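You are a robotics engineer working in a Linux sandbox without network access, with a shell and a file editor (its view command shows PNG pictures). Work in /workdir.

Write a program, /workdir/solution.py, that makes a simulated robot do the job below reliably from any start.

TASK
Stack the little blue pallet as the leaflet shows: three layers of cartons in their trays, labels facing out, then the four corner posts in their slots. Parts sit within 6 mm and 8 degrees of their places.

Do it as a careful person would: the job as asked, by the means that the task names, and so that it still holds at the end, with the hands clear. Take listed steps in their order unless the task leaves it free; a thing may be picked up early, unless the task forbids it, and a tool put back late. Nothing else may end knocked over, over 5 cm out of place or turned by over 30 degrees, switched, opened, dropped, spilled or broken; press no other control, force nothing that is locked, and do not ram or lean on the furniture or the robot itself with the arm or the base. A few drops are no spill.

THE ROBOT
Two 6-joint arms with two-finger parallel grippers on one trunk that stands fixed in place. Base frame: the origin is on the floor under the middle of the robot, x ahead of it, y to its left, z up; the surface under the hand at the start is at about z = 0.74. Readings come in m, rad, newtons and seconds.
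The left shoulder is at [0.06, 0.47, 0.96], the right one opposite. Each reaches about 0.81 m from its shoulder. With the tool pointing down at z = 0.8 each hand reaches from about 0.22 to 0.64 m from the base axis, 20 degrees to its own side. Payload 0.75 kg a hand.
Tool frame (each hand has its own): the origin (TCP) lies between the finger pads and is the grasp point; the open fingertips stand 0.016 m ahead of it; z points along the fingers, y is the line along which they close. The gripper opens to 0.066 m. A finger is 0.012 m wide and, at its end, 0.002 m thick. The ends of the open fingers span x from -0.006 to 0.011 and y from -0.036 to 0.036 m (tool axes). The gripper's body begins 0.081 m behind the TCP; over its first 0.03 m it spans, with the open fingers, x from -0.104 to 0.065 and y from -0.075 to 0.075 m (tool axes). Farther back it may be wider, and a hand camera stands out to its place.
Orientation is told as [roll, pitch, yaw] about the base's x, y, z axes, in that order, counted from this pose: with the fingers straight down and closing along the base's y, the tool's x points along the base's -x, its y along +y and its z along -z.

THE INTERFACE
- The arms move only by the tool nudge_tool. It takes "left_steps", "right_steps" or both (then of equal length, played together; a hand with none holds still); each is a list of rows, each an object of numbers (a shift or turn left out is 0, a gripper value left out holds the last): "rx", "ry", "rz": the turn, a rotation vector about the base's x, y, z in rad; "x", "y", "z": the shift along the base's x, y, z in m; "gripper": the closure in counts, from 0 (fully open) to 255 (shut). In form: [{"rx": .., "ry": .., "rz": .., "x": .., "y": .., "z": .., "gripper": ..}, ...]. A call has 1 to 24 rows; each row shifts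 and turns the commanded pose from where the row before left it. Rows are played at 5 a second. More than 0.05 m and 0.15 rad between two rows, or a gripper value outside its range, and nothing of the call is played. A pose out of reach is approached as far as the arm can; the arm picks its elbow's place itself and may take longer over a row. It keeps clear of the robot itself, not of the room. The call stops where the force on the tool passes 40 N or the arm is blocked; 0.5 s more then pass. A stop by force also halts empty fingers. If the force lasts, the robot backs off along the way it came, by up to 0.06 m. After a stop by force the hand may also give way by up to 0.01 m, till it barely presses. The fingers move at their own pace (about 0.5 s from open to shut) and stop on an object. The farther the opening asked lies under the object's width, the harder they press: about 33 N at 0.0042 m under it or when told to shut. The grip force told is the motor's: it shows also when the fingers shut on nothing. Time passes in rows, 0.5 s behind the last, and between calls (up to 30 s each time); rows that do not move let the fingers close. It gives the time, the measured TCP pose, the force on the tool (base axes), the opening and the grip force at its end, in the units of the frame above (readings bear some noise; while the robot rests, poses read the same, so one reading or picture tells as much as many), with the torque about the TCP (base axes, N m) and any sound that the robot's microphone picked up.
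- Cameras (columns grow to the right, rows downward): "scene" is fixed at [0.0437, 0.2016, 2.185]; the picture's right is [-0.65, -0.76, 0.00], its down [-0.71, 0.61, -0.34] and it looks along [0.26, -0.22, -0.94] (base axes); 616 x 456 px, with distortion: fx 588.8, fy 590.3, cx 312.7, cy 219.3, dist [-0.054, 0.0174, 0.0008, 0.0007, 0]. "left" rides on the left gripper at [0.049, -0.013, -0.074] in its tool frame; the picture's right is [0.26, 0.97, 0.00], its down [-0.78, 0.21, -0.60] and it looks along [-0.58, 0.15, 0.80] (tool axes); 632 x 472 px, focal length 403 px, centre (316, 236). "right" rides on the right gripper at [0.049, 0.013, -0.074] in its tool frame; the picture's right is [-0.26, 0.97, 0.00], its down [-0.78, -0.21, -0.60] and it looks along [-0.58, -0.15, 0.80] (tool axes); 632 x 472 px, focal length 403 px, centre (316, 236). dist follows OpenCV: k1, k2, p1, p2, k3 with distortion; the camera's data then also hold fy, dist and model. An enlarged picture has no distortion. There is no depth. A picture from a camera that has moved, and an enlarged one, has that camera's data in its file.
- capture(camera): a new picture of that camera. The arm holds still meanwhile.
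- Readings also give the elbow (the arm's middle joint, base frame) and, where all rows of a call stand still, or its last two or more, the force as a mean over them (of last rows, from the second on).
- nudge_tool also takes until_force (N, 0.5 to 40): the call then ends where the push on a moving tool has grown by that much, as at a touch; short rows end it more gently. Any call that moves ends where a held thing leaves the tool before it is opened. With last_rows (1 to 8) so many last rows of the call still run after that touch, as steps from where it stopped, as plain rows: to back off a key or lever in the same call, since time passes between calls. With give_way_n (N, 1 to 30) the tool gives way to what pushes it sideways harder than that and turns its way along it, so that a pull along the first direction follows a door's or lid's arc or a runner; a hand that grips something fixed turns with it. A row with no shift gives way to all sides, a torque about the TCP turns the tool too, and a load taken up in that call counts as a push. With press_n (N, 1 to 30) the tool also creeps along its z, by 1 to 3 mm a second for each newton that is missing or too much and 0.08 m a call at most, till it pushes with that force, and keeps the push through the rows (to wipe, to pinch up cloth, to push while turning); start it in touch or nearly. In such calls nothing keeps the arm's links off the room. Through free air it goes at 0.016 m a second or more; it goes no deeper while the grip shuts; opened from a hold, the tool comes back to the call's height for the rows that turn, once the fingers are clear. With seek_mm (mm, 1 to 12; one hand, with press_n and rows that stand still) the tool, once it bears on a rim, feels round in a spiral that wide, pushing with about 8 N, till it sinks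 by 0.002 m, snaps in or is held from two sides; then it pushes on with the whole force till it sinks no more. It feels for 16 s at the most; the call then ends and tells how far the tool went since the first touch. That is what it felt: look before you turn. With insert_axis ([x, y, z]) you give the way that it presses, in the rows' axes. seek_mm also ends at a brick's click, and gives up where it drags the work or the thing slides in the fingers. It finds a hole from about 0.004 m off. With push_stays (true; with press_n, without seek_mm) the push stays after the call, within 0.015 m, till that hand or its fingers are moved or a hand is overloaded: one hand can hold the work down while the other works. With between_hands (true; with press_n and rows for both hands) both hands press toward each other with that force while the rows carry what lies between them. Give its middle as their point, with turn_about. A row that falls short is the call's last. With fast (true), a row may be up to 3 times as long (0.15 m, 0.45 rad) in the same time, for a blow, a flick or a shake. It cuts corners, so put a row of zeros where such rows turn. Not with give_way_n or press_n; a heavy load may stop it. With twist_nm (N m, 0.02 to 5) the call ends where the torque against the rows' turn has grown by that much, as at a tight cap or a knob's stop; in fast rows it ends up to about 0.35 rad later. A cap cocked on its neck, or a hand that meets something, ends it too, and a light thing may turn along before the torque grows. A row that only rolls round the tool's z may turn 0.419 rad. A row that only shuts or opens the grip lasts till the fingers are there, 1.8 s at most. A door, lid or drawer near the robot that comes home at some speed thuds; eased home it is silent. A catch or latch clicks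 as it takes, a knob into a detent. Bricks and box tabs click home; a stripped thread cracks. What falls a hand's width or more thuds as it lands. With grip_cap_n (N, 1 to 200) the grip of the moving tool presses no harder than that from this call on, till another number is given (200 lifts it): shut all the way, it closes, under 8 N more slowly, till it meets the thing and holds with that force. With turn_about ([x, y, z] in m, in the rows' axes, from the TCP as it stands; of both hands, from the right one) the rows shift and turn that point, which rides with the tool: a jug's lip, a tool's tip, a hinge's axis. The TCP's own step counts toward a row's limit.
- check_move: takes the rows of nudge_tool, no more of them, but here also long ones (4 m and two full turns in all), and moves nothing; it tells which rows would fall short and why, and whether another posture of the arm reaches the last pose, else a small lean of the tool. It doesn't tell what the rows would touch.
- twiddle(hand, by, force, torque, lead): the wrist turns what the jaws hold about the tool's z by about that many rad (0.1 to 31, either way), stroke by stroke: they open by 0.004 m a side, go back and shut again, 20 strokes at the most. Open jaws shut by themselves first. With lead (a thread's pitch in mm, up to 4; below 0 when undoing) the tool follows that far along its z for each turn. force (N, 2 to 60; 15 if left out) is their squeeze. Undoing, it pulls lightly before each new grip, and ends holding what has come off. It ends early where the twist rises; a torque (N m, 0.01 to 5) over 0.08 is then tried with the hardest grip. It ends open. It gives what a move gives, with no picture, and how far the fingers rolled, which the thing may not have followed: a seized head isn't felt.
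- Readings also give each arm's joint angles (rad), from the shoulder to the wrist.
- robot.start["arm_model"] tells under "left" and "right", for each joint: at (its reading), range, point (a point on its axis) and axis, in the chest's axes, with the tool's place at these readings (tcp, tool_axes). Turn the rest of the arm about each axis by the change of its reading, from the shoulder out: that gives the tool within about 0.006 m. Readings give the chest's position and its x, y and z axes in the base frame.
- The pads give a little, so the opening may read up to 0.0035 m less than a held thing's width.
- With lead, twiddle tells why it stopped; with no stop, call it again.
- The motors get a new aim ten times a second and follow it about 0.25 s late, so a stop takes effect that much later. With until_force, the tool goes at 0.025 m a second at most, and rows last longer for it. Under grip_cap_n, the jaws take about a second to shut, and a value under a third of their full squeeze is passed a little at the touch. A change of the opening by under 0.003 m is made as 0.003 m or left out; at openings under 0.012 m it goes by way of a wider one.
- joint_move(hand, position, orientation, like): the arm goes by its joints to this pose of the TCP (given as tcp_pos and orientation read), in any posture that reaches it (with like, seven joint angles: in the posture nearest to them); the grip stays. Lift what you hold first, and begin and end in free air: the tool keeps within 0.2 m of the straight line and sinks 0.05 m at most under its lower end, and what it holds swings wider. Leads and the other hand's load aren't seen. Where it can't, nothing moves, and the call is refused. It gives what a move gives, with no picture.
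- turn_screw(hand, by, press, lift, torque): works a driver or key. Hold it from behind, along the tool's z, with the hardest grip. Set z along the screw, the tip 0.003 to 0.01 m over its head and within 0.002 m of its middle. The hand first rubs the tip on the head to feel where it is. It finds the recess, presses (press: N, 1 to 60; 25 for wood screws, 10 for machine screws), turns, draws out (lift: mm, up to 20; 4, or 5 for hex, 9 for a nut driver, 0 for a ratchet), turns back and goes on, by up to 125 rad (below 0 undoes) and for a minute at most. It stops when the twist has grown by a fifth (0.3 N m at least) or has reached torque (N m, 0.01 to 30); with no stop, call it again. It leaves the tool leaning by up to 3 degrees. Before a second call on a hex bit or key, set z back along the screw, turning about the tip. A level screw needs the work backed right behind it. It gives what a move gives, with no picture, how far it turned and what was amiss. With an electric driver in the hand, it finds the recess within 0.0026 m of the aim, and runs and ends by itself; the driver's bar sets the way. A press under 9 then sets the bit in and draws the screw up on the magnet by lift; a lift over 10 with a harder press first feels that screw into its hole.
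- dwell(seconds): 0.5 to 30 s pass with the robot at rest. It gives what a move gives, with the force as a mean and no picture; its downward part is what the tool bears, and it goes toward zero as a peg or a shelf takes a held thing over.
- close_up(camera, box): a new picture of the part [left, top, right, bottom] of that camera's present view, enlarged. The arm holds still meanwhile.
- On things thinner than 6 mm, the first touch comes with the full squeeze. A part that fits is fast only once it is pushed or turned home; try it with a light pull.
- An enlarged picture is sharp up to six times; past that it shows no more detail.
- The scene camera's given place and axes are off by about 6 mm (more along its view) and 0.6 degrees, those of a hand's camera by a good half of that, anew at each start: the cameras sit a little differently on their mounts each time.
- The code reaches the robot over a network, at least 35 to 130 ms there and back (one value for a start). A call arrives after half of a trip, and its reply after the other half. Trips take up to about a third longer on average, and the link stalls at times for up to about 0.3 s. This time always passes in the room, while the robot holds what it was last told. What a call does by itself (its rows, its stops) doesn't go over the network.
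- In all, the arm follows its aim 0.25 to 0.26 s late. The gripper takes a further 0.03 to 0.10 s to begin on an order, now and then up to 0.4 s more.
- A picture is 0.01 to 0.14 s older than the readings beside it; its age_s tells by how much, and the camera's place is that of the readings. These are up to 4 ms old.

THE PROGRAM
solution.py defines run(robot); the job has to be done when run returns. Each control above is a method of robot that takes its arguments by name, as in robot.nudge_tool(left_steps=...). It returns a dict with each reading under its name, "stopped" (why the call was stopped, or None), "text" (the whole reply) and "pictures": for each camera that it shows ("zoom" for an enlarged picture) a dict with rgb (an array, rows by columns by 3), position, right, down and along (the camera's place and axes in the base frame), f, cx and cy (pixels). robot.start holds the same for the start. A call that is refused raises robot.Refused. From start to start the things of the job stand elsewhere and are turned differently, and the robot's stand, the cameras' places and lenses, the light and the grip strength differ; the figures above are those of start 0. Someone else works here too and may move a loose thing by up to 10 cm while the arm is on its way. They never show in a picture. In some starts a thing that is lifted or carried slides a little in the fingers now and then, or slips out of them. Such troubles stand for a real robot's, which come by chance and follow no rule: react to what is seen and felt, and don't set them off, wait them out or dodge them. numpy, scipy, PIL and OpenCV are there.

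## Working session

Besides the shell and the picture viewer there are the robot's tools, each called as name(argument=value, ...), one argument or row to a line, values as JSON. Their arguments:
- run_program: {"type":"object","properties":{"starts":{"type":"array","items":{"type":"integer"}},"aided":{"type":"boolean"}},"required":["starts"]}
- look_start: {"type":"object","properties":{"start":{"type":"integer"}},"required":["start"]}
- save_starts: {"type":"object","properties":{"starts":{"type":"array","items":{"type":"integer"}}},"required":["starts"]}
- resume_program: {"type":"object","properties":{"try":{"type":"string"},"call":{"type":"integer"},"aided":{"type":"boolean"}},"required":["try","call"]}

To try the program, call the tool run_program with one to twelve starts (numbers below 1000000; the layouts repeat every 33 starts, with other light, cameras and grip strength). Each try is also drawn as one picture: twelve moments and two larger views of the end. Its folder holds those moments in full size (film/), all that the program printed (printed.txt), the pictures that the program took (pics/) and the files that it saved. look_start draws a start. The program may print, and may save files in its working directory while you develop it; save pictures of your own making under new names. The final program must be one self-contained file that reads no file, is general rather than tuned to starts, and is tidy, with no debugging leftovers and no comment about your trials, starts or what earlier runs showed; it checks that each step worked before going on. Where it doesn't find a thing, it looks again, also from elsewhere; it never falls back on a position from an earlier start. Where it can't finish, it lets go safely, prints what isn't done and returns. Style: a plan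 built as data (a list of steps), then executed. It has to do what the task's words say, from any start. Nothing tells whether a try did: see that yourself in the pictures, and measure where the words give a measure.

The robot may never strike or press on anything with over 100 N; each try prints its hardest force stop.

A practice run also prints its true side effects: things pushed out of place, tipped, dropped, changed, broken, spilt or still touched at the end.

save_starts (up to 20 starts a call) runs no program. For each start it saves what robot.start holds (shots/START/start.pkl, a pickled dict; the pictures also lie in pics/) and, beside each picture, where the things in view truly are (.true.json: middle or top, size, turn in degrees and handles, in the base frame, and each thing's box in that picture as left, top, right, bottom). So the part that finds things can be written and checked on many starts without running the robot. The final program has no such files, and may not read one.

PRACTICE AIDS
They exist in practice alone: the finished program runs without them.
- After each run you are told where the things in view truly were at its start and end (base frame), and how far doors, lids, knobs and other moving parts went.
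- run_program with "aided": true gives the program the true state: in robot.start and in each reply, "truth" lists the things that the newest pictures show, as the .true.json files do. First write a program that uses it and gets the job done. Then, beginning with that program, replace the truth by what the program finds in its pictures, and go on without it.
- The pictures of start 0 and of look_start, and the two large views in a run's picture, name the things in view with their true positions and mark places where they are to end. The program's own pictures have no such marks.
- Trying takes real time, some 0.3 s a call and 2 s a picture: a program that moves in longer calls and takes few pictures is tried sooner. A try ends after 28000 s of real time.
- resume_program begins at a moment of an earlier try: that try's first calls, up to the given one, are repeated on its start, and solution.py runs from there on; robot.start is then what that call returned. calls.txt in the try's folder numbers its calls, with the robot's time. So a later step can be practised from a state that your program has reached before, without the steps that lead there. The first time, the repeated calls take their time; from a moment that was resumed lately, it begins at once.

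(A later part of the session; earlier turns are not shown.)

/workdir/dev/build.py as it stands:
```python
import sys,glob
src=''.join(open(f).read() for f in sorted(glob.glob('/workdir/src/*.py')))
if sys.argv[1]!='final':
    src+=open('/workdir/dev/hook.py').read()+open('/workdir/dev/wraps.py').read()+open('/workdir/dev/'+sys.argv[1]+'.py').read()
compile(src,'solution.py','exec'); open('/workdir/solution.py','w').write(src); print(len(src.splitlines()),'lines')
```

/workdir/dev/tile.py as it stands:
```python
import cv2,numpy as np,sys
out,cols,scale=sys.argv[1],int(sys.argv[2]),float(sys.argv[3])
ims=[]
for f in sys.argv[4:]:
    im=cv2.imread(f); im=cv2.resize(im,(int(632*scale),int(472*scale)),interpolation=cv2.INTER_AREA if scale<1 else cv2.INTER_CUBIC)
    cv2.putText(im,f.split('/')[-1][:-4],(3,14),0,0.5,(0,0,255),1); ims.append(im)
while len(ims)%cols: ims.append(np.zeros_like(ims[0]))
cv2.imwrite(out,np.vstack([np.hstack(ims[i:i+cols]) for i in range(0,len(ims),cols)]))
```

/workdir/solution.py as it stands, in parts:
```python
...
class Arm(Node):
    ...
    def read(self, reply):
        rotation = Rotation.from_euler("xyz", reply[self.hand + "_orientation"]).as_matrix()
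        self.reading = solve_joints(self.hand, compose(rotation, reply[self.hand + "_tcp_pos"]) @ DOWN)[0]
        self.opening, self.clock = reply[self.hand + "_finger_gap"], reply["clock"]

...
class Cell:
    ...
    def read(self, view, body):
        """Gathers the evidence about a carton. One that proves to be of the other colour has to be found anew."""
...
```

```bash
cd /workdir; for s in 3657 3735 3775 3810 3917 3955 3990 3996; do echo == $s; grep -E 'SETBACK|TRACKED|SOUND|SUMMARY' runs/034_start$s/log.txt | cut -c1-150; done
```

```text
== 3657
 278.6 c158 SETBACK the brown has to be taken in another way
1301.9 c773 SETBACK the fingers do not get round the post
1398.4 c829 SUMMARY t0.8 b0.7 b1.1 b1.6 b2.0 t0.8 y0.8 y0.8 y1.0 y1.4 t1.3 b1.2 b1.5 b0.6 b0.6 p2.6 p2.4 p2.5 p0.9
== 3735
 526.8 c299 SETBACK the yellow has to be taken in another way
 736.9 c429 SETBACK the hand has no room with the yellow held like this
1399.8 c845 SUMMARY t0.8 b2.4 b0.9 b0.6 b1.7 t0.6 y3.2 y2.5 y1.6 y1.7 t1.2 b2.4 b2.2 b2.8 b0.7 p2.6 p2.5 p2.1 p1.5
== 3775
 240.8 c127 SETBACK the right arm was stopped: stopped in row 10 (right hand): the held thing left the tool; the commanded pose is now the measured on
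 277.4 c141 TRACKED brown15  st0
 609.1 c330 SETBACK the left arm was stopped: stopped in row 7 (left hand): the held thing left the tool; the commanded pose is now the measured one
 647.3 c344 TRACKED tray3  st0
1508.4 c860 SUMMARY t0.9 b0.4 b1.2 b1.1 b1.0 t0.9 y1.7 y2.8 y1.9 y1.6 t0.8 b1.2 b0.6 b1.1 b1.8 p2.3 p2.3 p2.7 p2.5
== 3810
  74.8 c37 SETBACK the fingers did not close on the tray
1320.1 c796 SUMMARY t1.3 b3.1 b3.2 b1.0 b1.3 t0.4 y2.2 y2.7 y0.8 y2.1 t1.0 b1.8 b2.3 b2.1 b1.2 p1.9 p2.0 p2.4 p2.6
== 3917
 493.4 c266 SETBACK the fingers did not close on the tray
1240.9 c688 TRACKED brown12  st3
1394.9 c783 SUMMARY t0.9 b1.4 b3.2 b1.2 b1.5 t0.9 y1.6 y2.6 y3.0 y0.4 t0.7 b0.9 b1.5 b0.9 b1.7 p2.4 p2.4 p2.5 p0.8
== 3955
 601.9 c346 SETBACK the hand has no room with the brown held like this
1004.4 c574 SETBACK the post has to be taken in another way
1270.8 c761 SUMMARY t0.9 b2.7 b2.7 b0.9 b1.7 t0.6 y1.8 y1.6 y2.1 y1.6 t1.2 b1.7 b1.1 b2.0 b0.9 p2.4 p2.2 p2.6 p2.5
== 3990
 418.1 c230 SETBACK the hand has no room with the brown held like this
 420.6 c232 SETBACK the hand has no room with the brown held like this
1307.6 c750 SUMMARY t0.4 b2.4 b2.5 b1.6 b2.1 t0.6 y1.8 y0.8 y1.9 y1.2 t0.7 b2.0 b2.0 b1.8 b1.6 p2.0 p2.3 p2.6 p2.3
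== 3996
 619.1 c344 SETBACK the hand has no room with the yellow held like this
 687.0 c381 SETBACK the tray has to be taken in another way
1289.8 c731 SUMMARY t0.8 b1.0 b3.0 b2.8 b1.8 t0.7 y2.7 y2.1 y1.6 y1.5 t0.4 b1.6 b3.1 b2.7 b2.5 p2.6 p2.8 p2.7 p2.4
```

```bash
cd /workdir; sed -i "2s/.*/exec(open('\/workdir\/dev\/simn.py').read().rsplit('if __name__',1)[0])/" dev/simq.py
timeout 300 python dev/simq.py "[(s%33,1000+s) for s in range(0,66,2)]" > tmp/sa.txt 2>&1 &
cd /workdir; timeout 300 python dev/simq.py "[(s%33,2000+s) for s in range(1,66,2)]" > tmp/sb.txt 2>&1; wait; cat tmp/sa.txt tmp/sb.txt | cut -c1-1200 | awk '{ if (NF>5) print; else printf "%s:%s:%s ", $1,$4,$5 }'
```

```text
0 1000 n 31 t17 DRAG-r-yellow6(72mm,side0.7,tilt35)
2:31:t9 4:31:t14 6:36:t13 8:29:t11 10:31:t13 12:30:t11 14:33:t13 16:30:t13 18:35:t15 20:31:t12 22:26:t9 24:30:t12 26:30:t11 28:28:t12 30:34:t14 32:31:t11 1:28:t13 3:33:t13 5:31:t10 7:30:t11 9:29:t11 11:32:t16 13:35:t13 1:29:t13 3:32:t12 5:29:t11 7:30:t16 9:29:t12 11:33:t15 13:33:t14 15:34:t9 17:34:t15 19:31:t10 21:32:t11 23:31:t15 25:30:t10 27:30:t10 29:32:t12 31:33:t13 0 2033 n 30 t10 DRAG-r-yellow6(72mm,side0.7,tilt35)
2:32:t10 4:35:t21 6 2039 n 36 t13 DRAG-r-yellow8(72mm,side0.3,tilt35)
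8:31:t12 10:30:t13 12:31:t11 14:33:t12 
```

```bash
cd /workdir; f(){ awk -v a=$2 -v b=$3 '$1>a && $1<b' runs/034_start$1/log.txt | grep -E "$4" | cut -c1-150; echo; }; f 3917 1150 1300 'STEP|PICK|SET|LOSE|TRACK|SEARCH|stack'; f 3990 395 450 'STEP|PICK|SET|LOSE|TRACK|SEARCH|gap';  f 3810 60 110 'STEP|PICK|SET|LOSE|TRACK|SEARCH|gap|tray'; f 3917 478 520 'STEP|PICK|SET|LOSE|TRACK|SEARCH|gap|tray'
```

```text
1187.8 c664 LOSE brown12
1187.8 c664   stack tray5[-0.1  0.7 -0.1] brown15[23.7 43.5 -0.1] brown13[ 43.7 -21.5   0.2] brown17[-22.7 -42.3   0.1]
1187.8 c664 STEP carton 4 of layer 3
1187.8 c665 SEARCH ['brown12']
1211.0 c678 TRACK brown12
1240.9 c688 TRACKED brown12  st3
1240.9 c688 SEARCHED []
1245.3 c690 PICK right brown12 [ 0.36 -0.12] tilt 0 
1258.7 c697 SETDOWN [ 0.41 -0.25]
1271.1 c706 PICK right brown12 [ 0.4  -0.25] tilt 0 
1299.0 c724   stack tray5[-0.2  0.8 -0. ] brown15[23.6 43.7 -0.1] brown12[-43.3  24.8  -0.3] brown17[-22.5 -42.2  -0. ] brown13[ 43.8 -21.4   0.3]
1299.0 c724 STEP post 1
1299.0 c724 STEP post 2
1299.0 c724 STEP post 3
1299.0 c725 PICK right post20 [ 0.52 -0.29] tilt 12 

 398.5 c220 STEP carton 4 of layer 1
 398.5 c221 PICK left brown14 [0.65 0.09] tilt 38 ROUGH
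 418.1 c230   gap 44.2
 418.1 c230 SETDOWN [ 0.51 -0.05]
 418.1 c230 SETBACK the hand has no room with the brown held like this
 418.1 c230 SETDOWN [ 0.56 -0.05]
 420.6 c232 SETBACK the hand has no room with the brown held like this
 420.6 c232 SETDOWN [ 0.56 -0.03]
 443.1 c245 PICK right brown14 [ 0.56 -0.03] tilt 36 

  70.4 c34     tray3     ok sh 1.00 su 1.00 L 207 chi  1.7 [-0.5   0.17 -0.42  0.01  0.08  0.02]
  74.8 c37 SETBACK the fingers did not close on the tray
  77.9 c40     tray4     ok sh 0.89 su 0.78 L 1128 chi  0.1 [ 0.01  0.08  0.02  0.   -0.   -0.01]
  77.9 c40     tray3     NO sh 0.16 su 0.10 L 759 chi  0.2 [ 0.09 -0.    0.   -0.01  0.02  0.03]
  77.9 c40 LOSE tray3
  77.9 c40     tray5     ok sh 0.91 su 0.80 L 1128 chi  0.0 [ 0.01 -0.02 -0.03  0.01 -0.   -0.01]
  77.9 c40     tray3     NO sh 0.26 su 0.19 L 642 chi  0.5 [ 12.34 -19.34  -0.03   0.01  -0.01 -10.94]
  77.9 c40 ADOPT tray3 False [ 0.55 -0.2 ]
  77.9 c40 SEARCH ['tray3']
  81.2 c42     tray3     ok sh 0.90 su 0.75 L 1058 chi  5.4 [-6.   -3.09 -0.98  0.09  0.15  1.2 ]
  81.2 c42 ADOPT tray3 True [ 0.58 -0.22]
  81.2 c42 SEARCHED []
  81.2 c42 PICK right brown10 [0.37 0.06] tilt 12 
  99.8 c51   gap 42.4
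  99.8 c51 SETDOWN [ 0.56 -0.4 ]

 487.9 c262     tray3     ok sh 1.00 su 1.00 L 203 chi  0.4 [-0.23  0.03 -0.22 -0.01  0.05  0.05]
 487.9 c262     tray5     ok sh 1.00 su 1.00 L  64 chi  0.1 [-0.01  0.06  0.06 -0.02  0.01 -0.01]
 493.4 c266 SETBACK the fingers did not close on the tray
 504.0 c271     tray4     ok sh 0.72 su 0.45 L 648 chi  0.5 [ 0.09  0.02 -0.13 -0.01 -0.03 -0.06]
 507.7 c273     tray4     ok sh 0.93 su 0.76 L 376 chi  2.3 [ 0.07  0.36 -0.07 -0.02 -0.03 -0.06]
 507.7 c273     tray3     NO sh 0.00 su 0.02 L 416 chi  0.0 [0. 0. 0. 0. 0. 0.]
 507.7 c273 LOSE tray3
 507.7 c273   stack tray4[ 0.8 -0.2  0.2] brown16[23.9 42.7  0.4] brown10[-42.4  23.4   0.3] brown14[-21.6 -43.8   0.2] brown11[ 43.9 -23.2   0.2]
 507.7 c274     tray4     ok sh 0.60 su 0.46 L 705 chi  0.1 [ 0.07  0.05 -0.01 -0.    0.01  0.  ]
 507.7 c274     tray5     ok sh 0.83 su 0.77 L 1128 chi  0.1 [ 0.05  0.03  0.03  0.01 -0.01  0.01]
 507.7 c274     tray3     ok sh 0.79 su 0.76 L 1128 chi  0.0 [ 0.77  5.07  0.02  0.01 -0.01 -0.02]
 507.7 c274 ADOPT tray3 True [0.61 0.28]
 507.7 c274 PICK left tray3 [0.61 0.29] tilt 0 
```

```bash
cd /workdir; python dev/build.py final; python tmp/lint.py; grep -nE "#" solution.py | grep -v -- "------" ; grep -nE "print\(|open\(|pickle|truth|log\(" solution.py; grep -niE "trial|earlier run|start [0-9]|debug|layout" solution.py; python -c "
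import ast
t=ast.parse(open('/workdir/solution.py').read())
print([n.lineno for n in ast.walk(t) if isinstance(n,ast.While)])"; cp solution.py tmp/final_v12.py; cp -r src tmp/src_v12
(nice -n 19 timeout 1500 python dev/simq.py "[(s%33,3000+s) for s in range(15,150)]" > tmp/sc.txt 2>&1 &)
```

```text
2447 lines
once: []
undefined: set()
617:    # Edges
727:    # Colours
1171:    # Seeing
1319:    # Travelling
1420:    # Taking stock
204:LOG_PAINTS = {name: np.log(np.array(rgb) + 12.0) for name, rgb in PAINTS.items()}
663:        light = light / light.mean(1, keepdims=True) if step < 1 else np.log(light)
733:        tints = np.log(light[light.max(1) > 60 ** 2]) / 2 @ CHROMA.T
738:        self.tints = np.log(self.light) / 2 @ CHROMA.T - mat
2441:                print("The pallet is stacked.")
2445:        print(f"Stopped because {reason}. Not done: {', '.join(step.name for step in plan[done:])}.")
[]
```

run_program(
  starts=[4026,4063,4093,4127,4163,4198,4233,4268,4304,4342,4381,4420],
)

```text
start 4026: the program ran to its end; ended at 1234 s after 731 calls; force stops 0; side effects: none; picture: runs/035_start4026/film.png
truly, at the start (base frame, m): model pallet middle [0.54, -0.07, 0.755], turned -82.0 degrees; layer tray middle [0.611, 0.117, 0.747], turned -87.0 degrees; small carton middle [0.345, -0.119, 0.76], turned -36.0 degrees; small carton middle [0.387, -0.233, 0.76], turned 163.0 degrees; small carton middle [0.519, 0.348, 0.76], turned 160.0 degrees; small carton middle [0.409, 0.369, 0.76], turned 113.0 degrees; layer tray middle [0.608, -0.282, 0.747], turned -97.0 degrees; small carton middle [0.757, -0.388, 0.76], turned -106.0 degrees; small carton middle [0.372, -0.463, 0.76], turned -20.0 degrees; small carton middle [0.479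, -0.249, 0.76], turned 87.0 degrees; small carton middle [0.412, -0.362, 0.76], turned -136.0 degrees; layer tray middle [0.667, 0.344, 0.747], turned -92.0 degrees; small carton middle [0.462, 0.217, 0.76], turned -63.0 degrees; small carton middle [0.34, -0.021, 0.76], turned 6.0 degrees; small carton middle [0.462, 0.09, 0.76], turned -100.0 degrees; small carton middle [0.376, 0.085, 0.76], turned 115.0 degrees
truly, at the end (base frame, m): model pallet middle [0.369, -0.09, 0.755], turned -85.0 degrees; layer tray middle [0.369, -0.09, 0.82], turned -86.0 degrees; small carton middle [0.349, -0.134, 0.879], turned 4.0 degrees; small carton middle [0.415, -0.11, 0.879], turned 94.0 degrees; layer tray middle [0.369, -0.089, 0.777], turned -85.0 degrees; layer tray middle [0.369, -0.089, 0.863], turned -86.0 degrees; small carton middle [0.387, -0.044, 0.879], turned -175.0 degrees; small carton middle [0.324, -0.069, 0.879], turned -86.0 degrees; corner post middle [0.428, -0.02, 0.834], turned 4.0 degrees; corner post middle [0.439, -0.149, 0.834], turned -85.0 degrees; corner post middle [0.299, -0.03, 0.834], turned 95.0 degrees; corner post middle [0.309, -0.159, 0.834], turned -175.0 degrees; folded blue t-shirt middle [0.515, 0.785, 0.792], turned -90.0 degrees; folded blue t-shirt middle [0.515, 0.78, 0.771], turned -89.0 degrees; folded blue t-shirt middle [0.515, 0.785, 0.75], turned -91.0 degrees
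The pallet is stacked.

start 4063: the program ran to its end; ended at 1302 s after 785 calls; force stops 0; side effects: none; picture: runs/035_start4063/film.png
truly, at the start (base frame, m): model pallet middle [0.505, 0.077, 0.755], turned -90.0 degrees; layer tray middle [0.544, 0.282, 0.747], turned -85.0 degrees; small carton middle [0.639, 0.051, 0.76], turned 85.0 degrees; small carton middle [0.349, -0.207, 0.76], turned 139.0 degrees; small carton middle [0.661, 0.3, 0.76], turned 95.0 degrees; small carton middle [0.309, 0.356, 0.76], turned 64.0 degrees; layer tray middle [0.583, -0.133, 0.747], turned 26.0 degrees; small carton middle [0.699, -0.331, 0.76], turned 137.0 degrees; small carton middle [0.32, -0.39, 0.76], turned 151.0 degrees; small carton middle [0.388, -0.086, 0.76], turned -22.0 degrees; small carton middle [0.529, -0.438, 0.76], turned 177.0 degrees; layer tray middle [0.542, 0.547, 0.747], turned -144.0 degrees; small carton middle [0.421, 0.339, 0.76], turned -86.0 degrees; small carton middle [0.339, 0.488, 0.76], turned -66.0 degrees; small carton middle [0.334, 0.061, 0.76], turned 59.0 degrees; small carton middle [0.372, 0.172, 0.76], turned -73.0 degrees
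truly, at the end (base frame, m): model pallet middle [0.352, -0.062, 0.755], turned -78.0 degrees; layer tray middle [0.353, -0.062, 0.82], turned -78.0 degrees; small carton middle [0.339, -0.108, 0.793], turned 12.0 degrees; small carton middle [0.364, -0.015, 0.793], turned -168.0 degrees; small carton middle [0.401, -0.074, 0.879], turned 102.0 degrees; small carton middle [0.366, -0.015, 0.879], turned -169.0 degrees; layer tray middle [0.352, -0.062, 0.777], turned 12.0 degrees; small carton middle [0.321, -0.024, 0.836], turned -168.0 degrees; small carton middle [0.316, -0.093, 0.836], turned -78.0 degrees; small carton middle [0.39, -0.03, 0.836], turned 101.0 degrees; layer tray middle [0.352, -0.061, 0.863], turned -168.0 degrees; small carton middle [0.304, -0.045, 0.879], turned -78.0 degrees; small carton middle [0.339, -0.108, 0.879], turned 11.0 degrees; small carton middle [0.304, -0.048, 0.793], turned -78.0 degrees; corner post middle [0.401, 0.015, 0.834], turned 12.0 degrees; corner post middle [0.301, -0.14, 0.834], turned -168.0 degrees
The pallet is stacked.

start 4093: the program ran to its end; ended at 1217 s after 706 calls; force stops 0; side effects: none; picture: runs/035_start4093/film.png
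truly, at the start (base frame, m): model pallet middle [0.519, -0.073, 0.755], turned -99.0 degrees; layer tray middle [0.567, 0.139, 0.747], turned -83.0 degrees; small carton middle [0.38, -0.262, 0.76], turned 13.0 degrees; small carton middle [0.288, -0.178, 0.76], turned 82.0 degrees; small carton middle [0.451, 0.381, 0.76], turned 53.0 degrees; small carton middle [0.345, 0.395, 0.76], turned 44.0 degrees; layer tray middle [0.572, -0.273, 0.747], turned -92.0 degrees; small carton middle [0.343, -0.364, 0.76], turned 78.0 degrees; small carton middle [0.459, -0.595, 0.76], turned 127.0 degrees; small carton middle [0.573, -0.545, 0.76], turned 72.0 degrees; small carton middle [0.316, -0.465, 0.76], turned -156.0 degrees; layer tray middle [0.724, 0.332, 0.747], turned 109.0 degrees; small carton middle [0.413, 0.185, 0.76], turned -94.0 degrees; small carton middle [0.317, 0.276, 0.76], turned 112.0 degrees; small carton middle [0.344, -0.058, 0.76], turned -58.0 degrees; small carton middle [0.37, 0.066, 0.76], turned -113.0 degrees
truly, at the end (base frame, m): model pallet middle [0.395, -0.115, 0.755], turned -95.0 degrees; layer tray middle [0.395, -0.116, 0.82], turned -95.0 degrees; small carton middle [0.355, -0.087, 0.793], turned -95.0 degrees; small carton middle [0.369, -0.155, 0.793], turned -5.0 degrees; small carton middle [0.434, -0.141, 0.879], turned 85.0 degrees; small carton middle [0.367, -0.156, 0.879], turned -5.0 degrees; layer tray middle [0.396, -0.115, 0.777], turned -95.0 degrees; small carton middle [0.351, -0.135, 0.836], turned -94.0 degrees; layer tray middle [0.394, -0.115, 0.863], turned 85.0 degrees; small carton middle [0.353, -0.089, 0.879], turned -95.0 degrees; small carton middle [0.422, -0.072, 0.879], turned 176.0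 degrees; corner post middle [0.465, -0.056, 0.834], turned -4.0 degrees; corner post middle [0.325, -0.175, 0.834], turned 175.0 degrees; corner post middle [0.335, -0.045, 0.834], turned 85.0 degrees; corner post middle [0.455, -0.185, 0.834], turned -95.0 degrees; folded blue t-shirt middle [0.465, 0.785, 0.792], turned -90.0 degrees
The pallet is stacked.

start 4127: the program ran to its end; ended at 1272 s after 747 calls; force stops 0; side effects: none; picture: runs/035_start4127/film.png
truly, at the start (base frame, m): model pallet middle [0.458, -0.019, 0.755], turned -81.0 degrees; layer tray middle [0.576, 0.186, 0.747], turned -85.0 degrees; small carton middle [0.43, -0.183, 0.76], turned -95.0 degrees; small carton middle [0.338, -0.193, 0.76], turned -170.0 degrees; small carton middle [0.449, 0.43, 0.76], turned -149.0 degrees; small carton middle [0.303, 0.465, 0.76], turned -146.0 degrees; layer tray middle [0.564, -0.202, 0.747], turned -90.0 degrees; small carton middle [0.557, -0.459, 0.76], turned -179.0 degrees; small carton middle [0.373, -0.398, 0.76], turned 178.0 degrees; small carton middle [0.434, -0.295, 0.76], turned -88.0 degrees; small carton middle [0.317, -0.293, 0.76], turned 169.0 degrees; layer tray middle [0.633, 0.367, 0.747], turned -75.0 degrees; small carton middle [0.425, 0.141, 0.76], turned -108.0 degrees; small carton middle [0.394, 0.28, 0.76], turned 152.0 degrees; small carton middle [0.623, -0.024, 0.76], turned 122.0 degrees; small carton middle [0.336, 0.136, 0.76], turned -92.0 degrees
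truly, at the end (base frame, m): model pallet middle [0.368, -0.111, 0.755], turned -77.0 degrees; layer tray middle [0.367, -0.111, 0.82], turned -77.0 degrees; small carton middle [0.38, -0.063, 0.793], turned -167.0 degrees; small carton middle [0.417, -0.122, 0.879], turned 103.0 degrees; small carton middle [0.356, -0.157, 0.879], turned 13.0 degrees; layer tray middle [0.368, -0.111, 0.777], turned -77.0 degrees; small carton middle [0.337, -0.074, 0.836], turned -167.0 degrees; small carton middle [0.404, -0.079, 0.836], turned 103.0 degrees; layer tray middle [0.37, -0.11, 0.863], turned -77.0 degrees; small carton middle [0.381, -0.063, 0.879], turned -167.0 degrees; small carton middle [0.322, -0.097, 0.879], turned -77.0 degrees; small carton middle [0.32, -0.098, 0.793], turned -77.0 degrees; corner post middle [0.417, -0.033, 0.834], turned 13.0 degrees; corner post middle [0.446, -0.159, 0.834], turned -77.0 degrees; corner post middle [0.29, -0.062, 0.834], turned 103.0 degrees; corner post middle [0.32, -0.189, 0.834], turned -167.0 degrees
The pallet is stacked.

start 4163: the program ran to its end; ended at 1498 s after 945 calls; force stops 0; side effects: none; picture: runs/035_start4163/film.png
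truly, at the start (base frame, m): model pallet middle [0.561, -0.009, 0.755], turned -89.0 degrees; layer tray middle [0.624, 0.205, 0.747], turned 104.0 degrees; small carton middle [0.379, -0.307, 0.76], turned -176.0 degrees; small carton middle [0.362, 0.015, 0.76], turned -18.0 degrees; small carton middle [0.444, 0.451, 0.76], turned -116.0 degrees; small carton middle [0.341, 0.425, 0.76], turned 89.0 degrees; layer tray middle [0.578, -0.222, 0.747], turned -19.0 degrees; small carton middle [0.426, -0.548, 0.76], turned 19.0 degrees; small carton middle [0.49, -0.386, 0.76], turned 23.0 degrees; small carton middle [0.395, -0.109, 0.76], turned -52.0 degrees; small carton middle [0.39, -0.216, 0.76], turned -158.0 degrees; layer tray middle [0.677, 0.454, 0.747], turned 132.0 degrees; small carton middle [0.41, 0.222, 0.76], turned 1.0 degrees; small carton middle [0.489, 0.333, 0.76], turned 103.0 degrees; small carton middle [0.486, 0.138, 0.76], turned -83.0 degrees; small carton middle [0.392, 0.124, 0.76], turned -107.0 degrees
truly, at the end (base frame, m): model pallet middle [0.353, -0.07, 0.755], turned -80.0 degrees; layer tray middle [0.352, -0.07, 0.82], turned 101.0 degrees; small carton middle [0.337, -0.116, 0.879], turned 11.0 degrees; small carton middle [0.4, -0.083, 0.879], turned 101.0 degrees; layer tray middle [0.353, -0.069, 0.777], turned 11.0 degrees; layer tray middle [0.352, -0.069, 0.863], turned 101.0 degrees; small carton middle [0.305, -0.054, 0.879], turned -79.0 degrees; small carton middle [0.366, -0.022, 0.879], turned -169.0 degrees; corner post middle [0.405, 0.007, 0.834], turned 10.0 degrees; corner post middle [0.429, -0.121, 0.834], turned -78.0 degrees; corner post middle [0.277, -0.017, 0.834], turned 101.0 degrees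; corner post middle [0.3, -0.146, 0.834], turned -170.0 degrees; folded blue t-shirt middle [0.515, 0.835, 0.792], turned -90.0 degrees; folded blue t-shirt middle [0.515, 0.83, 0.771], turned -89.0 degrees
The pallet is stacked.

start 4198: the program ran to its end; ended at 1401 s after 788 calls; force stops 0; side effects: none; picture: runs/035_start4198/film.png
truly, at the start (base frame, m): model pallet middle [0.51, -0.022, 0.755], turned -99.0 degrees; layer tray middle [0.571, 0.208, 0.747], turned -88.0 degrees; small carton middle [0.502, -0.46, 0.76], turned 92.0 degrees; small carton middle [0.342, 0.004, 0.76], turned -53.0 degrees; small carton middle [0.466, 0.41, 0.76], turned -80.0 degrees; small carton middle [0.37, 0.398, 0.76], turned 98.0 degrees; layer tray middle [0.595, -0.209, 0.747], turned -86.0 degrees; small carton middle [0.46, -0.315, 0.76], turned 49.0 degrees; small carton middle [0.386, -0.527, 0.76], turned -151.0 degrees; small carton middle [0.352, -0.384, 0.76], turned 135.0 degrees; small carton middle [0.356, -0.249, 0.76], turned -74.0 degrees; layer tray middle [0.65, 0.408, 0.747], turned 23.0 degrees; small carton middle [0.43, 0.246, 0.76], turned -101.0 degrees; small carton middle [0.337, 0.218, 0.76], turned 43.0 degrees; small carton middle [0.42, 0.137, 0.76], turned -90.0 degrees; small carton middle [0.304, 0.112, 0.76], turned -3.0 degrees
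truly, at the end (base frame, m): model pallet middle [0.37, -0.071, 0.755], turned -92.0 degrees; layer tray middle [0.371, -0.071, 0.82], turned -92.0 degrees; small carton middle [0.329, -0.045, 0.793], turned -92.0 degrees; small carton middle [0.345, -0.112, 0.879], turned -2.0 degrees; small carton middle [0.412, -0.095, 0.879], turned 88.0 degrees; layer tray middle [0.371, -0.07, 0.777], turned -92.0 degrees; layer tray middle [0.369, -0.071, 0.863], turned -2.0 degrees; small carton middle [0.393, -0.028, 0.879], turned 178.0 degrees; small carton middle [0.327, -0.046, 0.879], turned -92.0 degrees; corner post middle [0.437, -0.007, 0.834], turned -2.0 degrees; corner post middle [0.433, -0.138, 0.834], turned -92.0 degrees; corner post middle [0.308, -0.004, 0.834], turned 88.0 degrees; corner post middle [0.303, -0.133, 0.834], turned 177.0 degrees; folded blue t-shirt middle [0.464, 0.835, 0.792], turned -90.0 degrees; folded blue t-shirt middle [0.465, 0.83, 0.771], turned -89.0 degrees; folded blue t-shirt middle [0.465, 0.836, 0.75], turned -91.0 degrees
The pallet is stacked.

start 4233: the program ran to its end; ended at 1263 s after 737 calls; force stops 0; side effects: none; picture: runs/035_start4233/film.png
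truly, at the start (base frame, m): model pallet middle [0.567, -0.092, 0.755], turned -177.0 degrees; layer tray middle [0.624, 0.137, 0.747], turned -76.0 degrees; small carton middle [0.426, -0.023, 0.76], turned 77.0 degrees; small carton middle [0.404, -0.159, 0.76], turned 112.0 degrees; small carton middle [0.479, 0.369, 0.76], turned -96.0 degrees; small carton middle [0.356, 0.334, 0.76], turned 75.0 degrees; layer tray middle [0.588, -0.307, 0.747], turned -75.0 degrees; small carton middle [0.652, -0.498, 0.76], turned 152.0 degrees; small carton middle [0.38, -0.473, 0.76], turned -120.0 degrees; small carton middle [0.457, -0.345, 0.76], turned 98.0 degrees; small carton middle [0.365, -0.365, 0.76], turned 173.0 degrees; layer tray middle [0.626, 0.373, 0.747], turned -94.0 degrees; small carton middle [0.435, 0.193, 0.76], turned -103.0 degrees; small carton middle [0.341, 0.217, 0.76], turned -171.0 degrees; small carton middle [0.333, 0.103, 0.76], turned 76.0 degrees; small carton middle [0.464, 0.078, 0.76], turned 6.0 degrees
truly, at the end (base frame, m): model pallet middle [0.403, -0.149, 0.755], turned 180.0 degrees; layer tray middle [0.404, -0.148, 0.82], turned -90.0 degrees; small carton middle [0.362, -0.126, 0.879], turned -90.0 degrees; small carton middle [0.381, -0.193, 0.879], turned 0.0 degrees; layer tray middle [0.403, -0.15, 0.777], turned -90.0 degrees; small carton middle [0.38, -0.105, 0.836], turned -180.0 degrees; layer tray middle [0.404, -0.149, 0.863], turned 180.0 degrees; small carton middle [0.427, -0.106, 0.879], turned -180.0 degrees; small carton middle [0.448, -0.172, 0.879], turned 90.0 degrees; small carton middle [0.427, -0.106, 0.793], turned -180.0 degrees; small carton middle [0.362, -0.126, 0.793], turned -90.0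 degrees; corner post middle [0.468, -0.214, 0.834], turned -90.0 degrees; corner post middle [0.338, -0.083, 0.834], turned 90.0 degrees; corner post middle [0.469, -0.084, 0.834], turned 0.0 degrees; corner post middle [0.339, -0.214, 0.834], turned -180.0 degrees; folded blue t-shirt middle [0.515, 0.785, 0.792], turned -90.0 degrees
The pallet is stacked.

start 4268: the program ran to its end; ended at 1210 s after 729 calls; force stops 0; side effects: none; picture: runs/035_start4268/film.png
truly, at the start (base frame, m): model pallet middle [0.486, -0.013, 0.755], turned -94.0 degrees; layer tray middle [0.581, 0.172, 0.747], turned -92.0 degrees; small carton middle [0.638, -0.064, 0.76], turned 90.0 degrees; small carton middle [0.308, -0.079, 0.76], turned -77.0 degrees; small carton middle [0.424, 0.412, 0.76], turned -83.0 degrees; small carton middle [0.299, 0.369, 0.76], turned -70.0 degrees; layer tray middle [0.55, -0.218, 0.747], turned -90.0 degrees; small carton middle [0.477, -0.537, 0.76], turned -135.0 degrees; small carton middle [0.336, -0.331, 0.76], turned -169.0 degrees; small carton middle [0.414, -0.206, 0.76], turned 20.0 degrees; small carton middle [0.686, -0.316, 0.76], turned -151.0 degrees; layer tray middle [0.644, 0.399, 0.747], turned -130.0 degrees; small carton middle [0.404, 0.259, 0.76], turned -129.0 degrees; small carton middle [0.305, 0.223, 0.76], turned -82.0 degrees; small carton middle [0.44, 0.133, 0.76], turned -90.0 degrees; small carton middle [0.352, 0.112, 0.76], turned 88.0 degrees
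truly, at the end (base frame, m): model pallet middle [0.357, -0.069, 0.755], turned -89.0 degrees; layer tray middle [0.356, -0.069, 0.82], turned -88.0 degrees; small carton middle [0.379, -0.025, 0.793], turned -178.0 degrees; small carton middle [0.336, -0.111, 0.879], turned 1.0 degrees; small carton middle [0.402, -0.092, 0.879], turned 92.0 degrees; layer tray middle [0.357, -0.069, 0.777], turned -89.0 degrees; small carton middle [0.399, -0.044, 0.836], turned 91.0 degrees; small carton middle [0.332, -0.027, 0.836], turned -178.0 degrees; layer tray middle [0.357, -0.069, 0.863], turned -178.0 degrees; small carton middle [0.377, -0.025, 0.879], turned -178.0 degrees; small carton middle [0.314, -0.047, 0.879], turned -88.0 degrees; small carton middle [0.314, -0.046, 0.793], turned -89.0 degrees; corner post middle [0.423, -0.133, 0.834], turned -88.0 degrees; corner post middle [0.42, -0.002, 0.834], turned 2.0 degrees; corner post middle [0.29, -0.005, 0.834], turned 91.0 degrees; corner post middle [0.294, -0.135, 0.834], turned -178.0 degrees
The pallet is stacked.

start 4304: the program ran to its end; ended at 1305 s after 754 calls; force stops 0; side effects: none; picture: runs/035_start4304/film.png
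truly, at the start (base frame, m): model pallet middle [0.517, -0.021, 0.755], turned -97.0 degrees; layer tray middle [0.611, 0.177, 0.747], turned -99.0 degrees; small carton middle [0.333, -0.097, 0.76], turned -81.0 degrees; small carton middle [0.356, -0.255, 0.76], turned -143.0 degrees; small carton middle [0.437, 0.375, 0.76], turned -80.0 degrees; small carton middle [0.329, 0.4, 0.76], turned -77.0 degrees; layer tray middle [0.543, -0.207, 0.747], turned -92.0 degrees; small carton middle [0.372, -0.5, 0.76], turned -161.0 degrees; small carton middle [0.415, -0.396, 0.76], turned -71.0 degrees; small carton middle [0.692, -0.466, 0.76], turned -87.0 degrees; small carton middle [0.35, 0.024, 0.76], turned 41.0 degrees; layer tray middle [0.59, 0.393, 0.747], turned -22.0 degrees; small carton middle [0.478, 0.164, 0.76], turned -94.0 degrees; small carton middle [0.365, 0.294, 0.76], turned -85.0 degrees; small carton middle [0.295, 0.237, 0.76], turned 93.0 degrees; small carton middle [0.391, 0.144, 0.76], turned 99.0 degrees
truly, at the end (base frame, m): model pallet middle [0.372, -0.097, 0.755], turned -96.0 degrees; layer tray middle [0.373, -0.097, 0.82], turned -96.0 degrees; small carton middle [0.332, -0.069, 0.793], turned -96.0 degrees; small carton middle [0.412, -0.122, 0.879], turned 84.0 degrees; small carton middle [0.343, -0.137, 0.879], turned -6.0 degrees; layer tray middle [0.372, -0.097, 0.777], turned -96.0 degrees; small carton middle [0.356, -0.051, 0.836], turned 174.0 degrees; layer tray middle [0.372, -0.096, 0.863], turned -96.0 degrees; small carton middle [0.399, -0.056, 0.879], turned 174.0 degrees; small carton middle [0.332, -0.068, 0.879], turned -96.0 degrees; corner post middle [0.443, -0.039, 0.834], turned -6.0 degrees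; corner post middle [0.3, -0.155, 0.834], turned 174.0 degrees; corner post middle [0.315, -0.025, 0.834], turned 84.0 degrees; corner post middle [0.43, -0.168, 0.834], turned -96.0 degrees; folded blue t-shirt middle [0.464, 0.835, 0.792], turned -90.0 degrees; folded blue t-shirt middle [0.465, 0.83, 0.771], turned -89.0 degrees
The pallet is stacked.

start 4342: the program ran to its end; ended at 1217 s after 726 calls; force stops 0; side effects: none; picture: runs/035_start4342/film.png
truly, at the start (base frame, m): model pallet middle [0.595, -0.103, 0.755], turned -90.0 degrees; layer tray middle [0.647, 0.1, 0.747], turned -102.0 degrees; small carton middle [0.459, -0.231, 0.76], turned -98.0 degrees; small carton middle [0.432, -0.056, 0.76], turned 132.0 degrees; small carton middle [0.448, 0.273, 0.76], turned -108.0 degrees; small carton middle [0.449, 0.428, 0.76], turned 11.0 degrees; layer tray middle [0.59, -0.29, 0.747], turned 169.0 degrees; small carton middle [0.46, -0.553, 0.76], turned -56.0 degrees; small carton middle [0.354, -0.539, 0.76], turned 67.0 degrees; small carton middle [0.366, -0.256, 0.76], turned 178.0 degrees; small carton middle [0.378, -0.429, 0.76], turned 168.0 degrees; layer tray middle [0.625, 0.345, 0.747], turned 136.0 degrees; small carton middle [0.333, -0.039, 0.76], turned 115.0 degrees; small carton middle [0.419, 0.174, 0.76], turned 180.0 degrees; small carton middle [0.327, 0.095, 0.76], turned 82.0 degrees; small carton middle [0.436, 0.048, 0.76], turned -94.0 degrees
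truly, at the end (base frame, m): model pallet middle [0.389, -0.12, 0.755], turned -77.0 degrees; layer tray middle [0.39, -0.117, 0.82], turned -167.0 degrees; small carton middle [0.341, -0.11, 0.879], turned -76.0 degrees; small carton middle [0.435, -0.132, 0.879], turned 104.0 degrees; small carton middle [0.376, -0.168, 0.879], turned 14.0 degrees; layer tray middle [0.389, -0.12, 0.777], turned -167.0 degrees; small carton middle [0.358, -0.082, 0.836], turned -166.0 degrees; layer tray middle [0.389, -0.121, 0.863], turned -166.0 degrees; small carton middle [0.401, -0.073, 0.879], turned -166.0 degrees; corner post middle [0.437, -0.041, 0.834], turned 13.0 degrees; corner post middle [0.467, -0.168, 0.834], turned -77.0 degrees; corner post middle [0.31, -0.071, 0.834], turned 103.0 degrees; corner post middle [0.341, -0.198, 0.834], turned -166.0 degrees; folded blue t-shirt middle [0.515, 0.785, 0.792], turned -90.0 degrees; folded blue t-shirt middle [0.515, 0.78, 0.771], turned -89.0 degrees; folded blue t-shirt middle [0.515, 0.785, 0.75], turned -91.0 degrees
The pallet is stacked.

start 4381: the program ran to its end; ended at 1149 s after 687 calls; force stops 0; side effects: none; picture: runs/035_start4381/film.png
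truly, at the start (base frame, m): model pallet middle [0.522, -0.019, 0.755], turned -77.0 degrees; layer tray middle [0.57, 0.209, 0.747], turned -102.0 degrees; small carton middle [0.399, -0.194, 0.76], turned -95.0 degrees; small carton middle [0.362, -0.097, 0.76], turned -1.0 degrees; small carton middle [0.429, 0.417, 0.76], turned -122.0 degrees; small carton middle [0.319, 0.384, 0.76], turned -179.0 degrees; layer tray middle [0.61, -0.208, 0.747], turned -91.0 degrees; small carton middle [0.746, -0.272, 0.76], turned -128.0 degrees; small carton middle [0.635, -0.476, 0.76], turned -26.0 degrees; small carton middle [0.434, -0.548, 0.76], turned 164.0 degrees; small carton middle [0.338, -0.341, 0.76], turned -134.0 degrees; layer tray middle [0.658, 0.459, 0.747], turned -87.0 degrees; small carton middle [0.429, 0.177, 0.76], turned -88.0 degrees; small carton middle [0.308, 0.137, 0.76], turned -120.0 degrees; small carton middle [0.389, 0.298, 0.76], turned 128.0 degrees; small carton middle [0.303, -0.01, 0.76], turned -104.0 degrees
truly, at the end (base frame, m): model pallet middle [0.382, -0.094, 0.755], turned -77.0 degrees; layer tray middle [0.383, -0.094, 0.82], turned -77.0 degrees; small carton middle [0.334, -0.08, 0.793], turned -77.0 degrees; small carton middle [0.37, -0.138, 0.793], turned 14.0 degrees; small carton middle [0.367, -0.14, 0.879], turned 13.0 degrees; small carton middle [0.43, -0.105, 0.879], turned 103.0 degrees; layer tray middle [0.382, -0.092, 0.777], turned -77.0 degrees; small carton middle [0.351, -0.058, 0.836], turned -167.0 degrees; small carton middle [0.415, -0.131, 0.836], turned 13.0 degrees; small carton middle [0.345, -0.128, 0.836], turned -77.0 degrees; layer tray middle [0.382, -0.094, 0.863], turned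 -167.0 degrees; small carton middle [0.335, -0.082, 0.879], turned -77.0 degrees; small carton middle [0.43, -0.102, 0.793], turned 104.0 degrees; small carton middle [0.395, -0.046, 0.879], turned -167.0 degrees; corner post middle [0.431, -0.016, 0.834], turned 13.0 degrees; corner post middle [0.334, -0.172, 0.834], turned -167.0 degrees
The pallet is stacked.

start 4420: the program ran to its end; ended at 1860 s after 1098 calls; force stops 0; side effects: none; picture: runs/035_start4420/film.png
truly, at the start (base frame, m): model pallet middle [0.489, 0.086, 0.755], turned -91.0 degrees; layer tray middle [0.519, 0.34, 0.747], turned 89.0 degrees; small carton middle [0.41, -0.104, 0.76], turned -87.0 degrees; small carton middle [0.312, -0.161, 0.76], turned -155.0 degrees; small carton middle [0.366, 0.523, 0.76], turned 3.0 degrees; small carton middle [0.332, 0.449, 0.76], turned -8.0 degrees; layer tray middle [0.574, -0.126, 0.747], turned -86.0 degrees; small carton middle [0.482, -0.274, 0.76], turned -65.0 degrees; small carton middle [0.418, -0.451, 0.76], turned -48.0 degrees; small carton middle [0.323, 0.06, 0.76], turned -10.0 degrees; small carton middle [0.419, -0.359, 0.76], turned 0.0 degrees; layer tray middle [0.603, 0.543, 0.747], turned -100.0 degrees; small carton middle [0.66, 0.196, 0.76], turned 68.0 degrees; small carton middle [0.327, 0.31, 0.76], turned -73.0 degrees; small carton middle [0.413, 0.218, 0.76], turned 6.0 degrees; small carton middle [0.313, 0.187, 0.76], turned 103.0 degrees
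truly, at the end (base frame, m): model pallet middle [0.383, -0.112, 0.755], turned -77.0 degrees; layer tray middle [0.383, -0.111, 0.82], turned 104.0 degrees; small carton middle [0.335, -0.1, 0.793], turned -77.0 degrees; small carton middle [0.395, -0.064, 0.793], turned -167.0 degrees; small carton middle [0.371, -0.159, 0.879], turned 13.0 degrees; small carton middle [0.431, -0.123, 0.879], turned 103.0 degrees; layer tray middle [0.383, -0.112, 0.777], turned -77.0 degrees; small carton middle [0.351, -0.076, 0.836], turned -166.0 degrees; small carton middle [0.42, -0.078, 0.836], turned 104.0 degrees; layer tray middle [0.384, -0.113, 0.863], turned -77.0 degrees; small carton middle [0.336, -0.1, 0.879], turned -77.0 degrees; small carton middle [0.395, -0.064, 0.879], turned -166.0 degrees; corner post middle [0.46, -0.16, 0.834], turned -77.0 degrees; corner post middle [0.653, -0.258, 0.832], turned 22.0 degrees; corner post middle [0.305, -0.064, 0.834], turned 103.0 degrees; corner post middle [0.334, -0.189, 0.834], turned -167.0 degrees
Stopped because no post is to be found. Not done: post 4, stand clear.
```

View /workdir/runs/035_start4420/film.png

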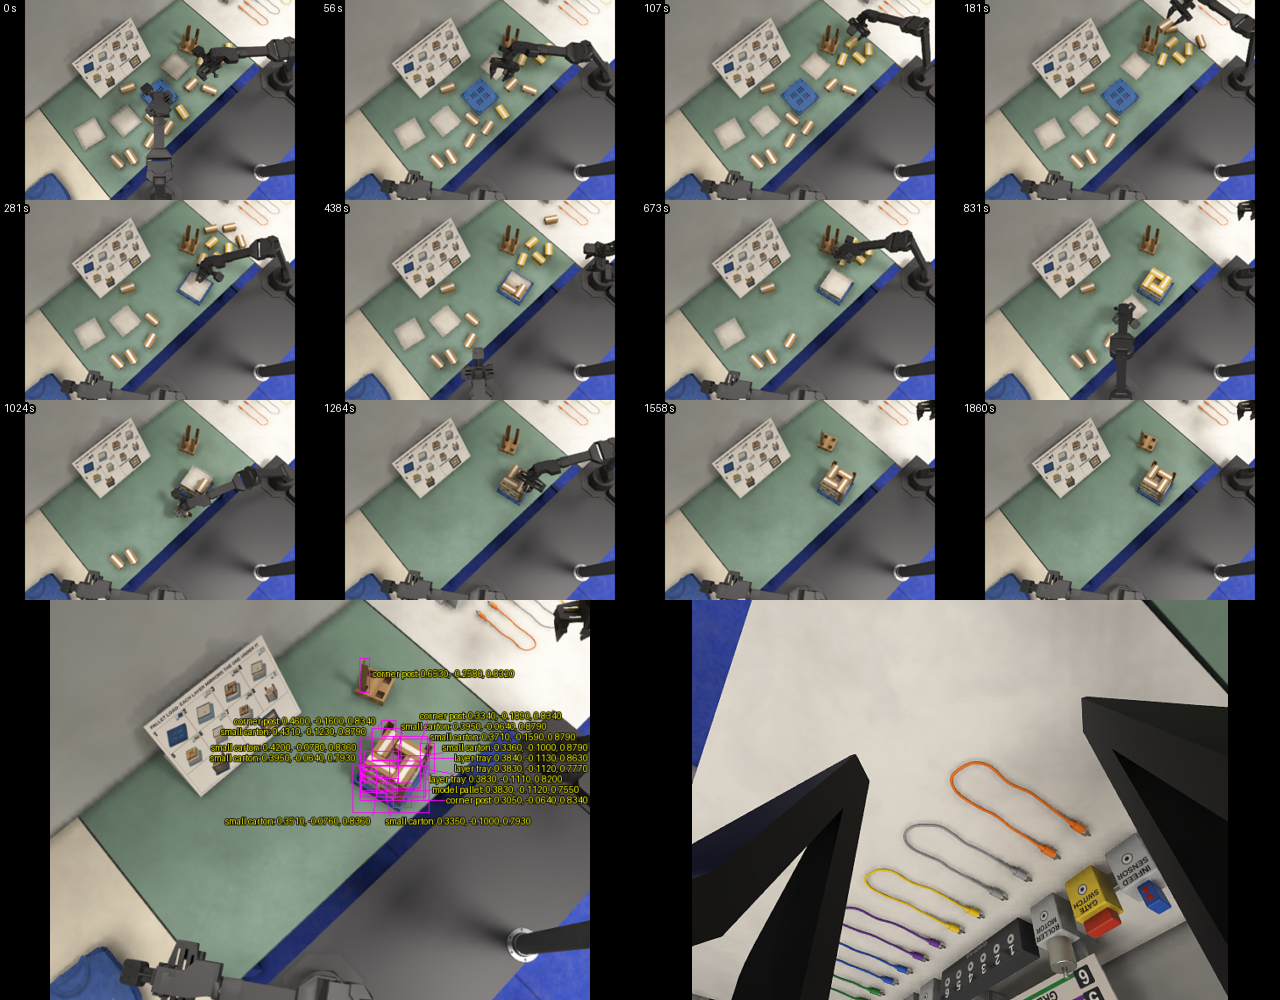

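```bash
cd /workdir; cat tmp/sc.txt | cut -c1-700 | awk '{ if (/STUCK|Error/ || $4>42) print; else n++ } END {print n, "ok"}'; ls runs/035_start4420/ ; ls runs/035_start4420/pics/*.png | wc -l; ls runs/035_start4420/pics | grep png | tail -150 | tr '\n' ' ' | sed 's/.png//g;s/_right/r/g;s/_left/l/g;s/_zoom/z/g'
```

```text
6 3072 n 21 t19 ~rb10(0.48,-0.43) ~rb11(0.56,-0.48) ~rb15R(0.41,-0.53) > > rt4 rb10 rb11 rb15 ~lb17(0.36,0.02) rb17 ~lt3(0.38,0.07) rt3 ry6 Myellow7 s ry7 ~ry9R(0.61,-0.48) ry9 ~rp18R(0.48,-0.43) ~rp21R(0.61,-0.50) ~rp19(0.41,-0.33) ~rp20(0.48,-0.55) s s s s s s s STUCK carton 4 of layer 2: no hand can take the part
13 3079 n 32 t378 ~rt4(0.38,-0.58) ~ry9(0.36,-0.25) ~rb10(0.61,-0.53) ~rb11(0.56,-0.20) ~rb17(0.36,-0.40) > > rt4 rb11 rb17 rb10 ~lb16(0.33,0.07) rb16 ~lt3(0.46,0.10) Mtray3 s rt3 ry8 ry9 Myellow7 s ry7 ry6 ~lt5(0.43,0.10) rt5 ~lb15(0.30,0.10) Mbrown15 s rb15 Mbrown14 s ~lb14(0.38,0.10) rb14 ~lb12(0.30,0.07) rb12 ~lb13(0.30,0.10) rb13 rp19 rp20 ~rp21R(0.61,-0.50) s s s s s s s STUCK post 3: no hand can take the part
68 ok
calls.txt
film
film.png
pics
printed.txt
solution.py
360
494r 501r 504r 513r 515r 516z 519l 526l 536l 537z 542r 552r 555r 572r 574r 576r 577z 581l 590l 595l 598r 599z 601r 608r 611r 618r 620r 621z 624l 630l 635l 636z 638l 639z 643r 652r 655r 661r 663r 664z 667l 674l 680l 681z 686r 694r 697r 705r 707r 708z 710r 719r 723r 730r 732r 733z 736l 743l 749l 750z 754r 763r 766r 775r 777r 778z 780r 787r 790r 793r 796r 799r 802r 806r 809r 815r 817r 818z 821r 827r 830r 836r 838r 840r 842r 843z 848r 855r 863r 865r 866z 868r 870z 871z 872z 873z 876z 877z 878z 879z 882r 884r 886r 888r 890r 894l 896l 898l 900l 902l 904l 908r 910r 912r 914r 916r 919l 921l 923l 925l 927l 929l 932r 941r 944r 947r 950r 956r 958r 959z 961r 964z 965z 966z 967z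 970z 971z 972z 973z 976r 978r 980r 982r 984r 988l 990l 992l 994l 996l 998l 
```

```bash
cd /workdir; P=runs/035_start4420/pics; sed -n '838,870p' runs/035_start4420/calls.txt | awk '{printf "%s:%s:%s ", $1,$2,$4}'; python dev/tile.py tmp/t4420.png 3 0.62 $P/848_right.png $P/855_right.png $P/863_right.png $P/865_right.png $P/866_zoom.png $P/868_right.png
```

```text
838:1417.7:capture 839:1420.8:nudge_tool 840:1420.9:capture 841:1423.7:nudge_tool 842:1423.8:capture 843:1427.4:nudge_tool 844:1430.8:nudge_tool 845:1435.4:nudge_tool 846:1435.4:capture 847:1439.0:nudge_tool 848:1439.0:capture 849:1441.5:nudge_tool 850:1441.5:capture 851:1444.2:nudge_tool 852:1444.3:capture 853:1447.0:nudge_tool 854:1447.0:capture 855:1450.2:nudge_tool 856:1454.6:nudge_tool 857:1454.6:capture 858:1457.2:nudge_tool 859:1457.2:capture 860:1460.5:nudge_tool 861:1460.6:capture 862:1462.8:nudge_tool 863:1462.9:capture 864:1465.6:nudge_tool 865:1465.7:capture 866:1467.9:nudge_tool 867:1468.0:capture 868:1471.2:nudge_tool 869:1475.7:nudge_tool 870:1475.7:capture 
```

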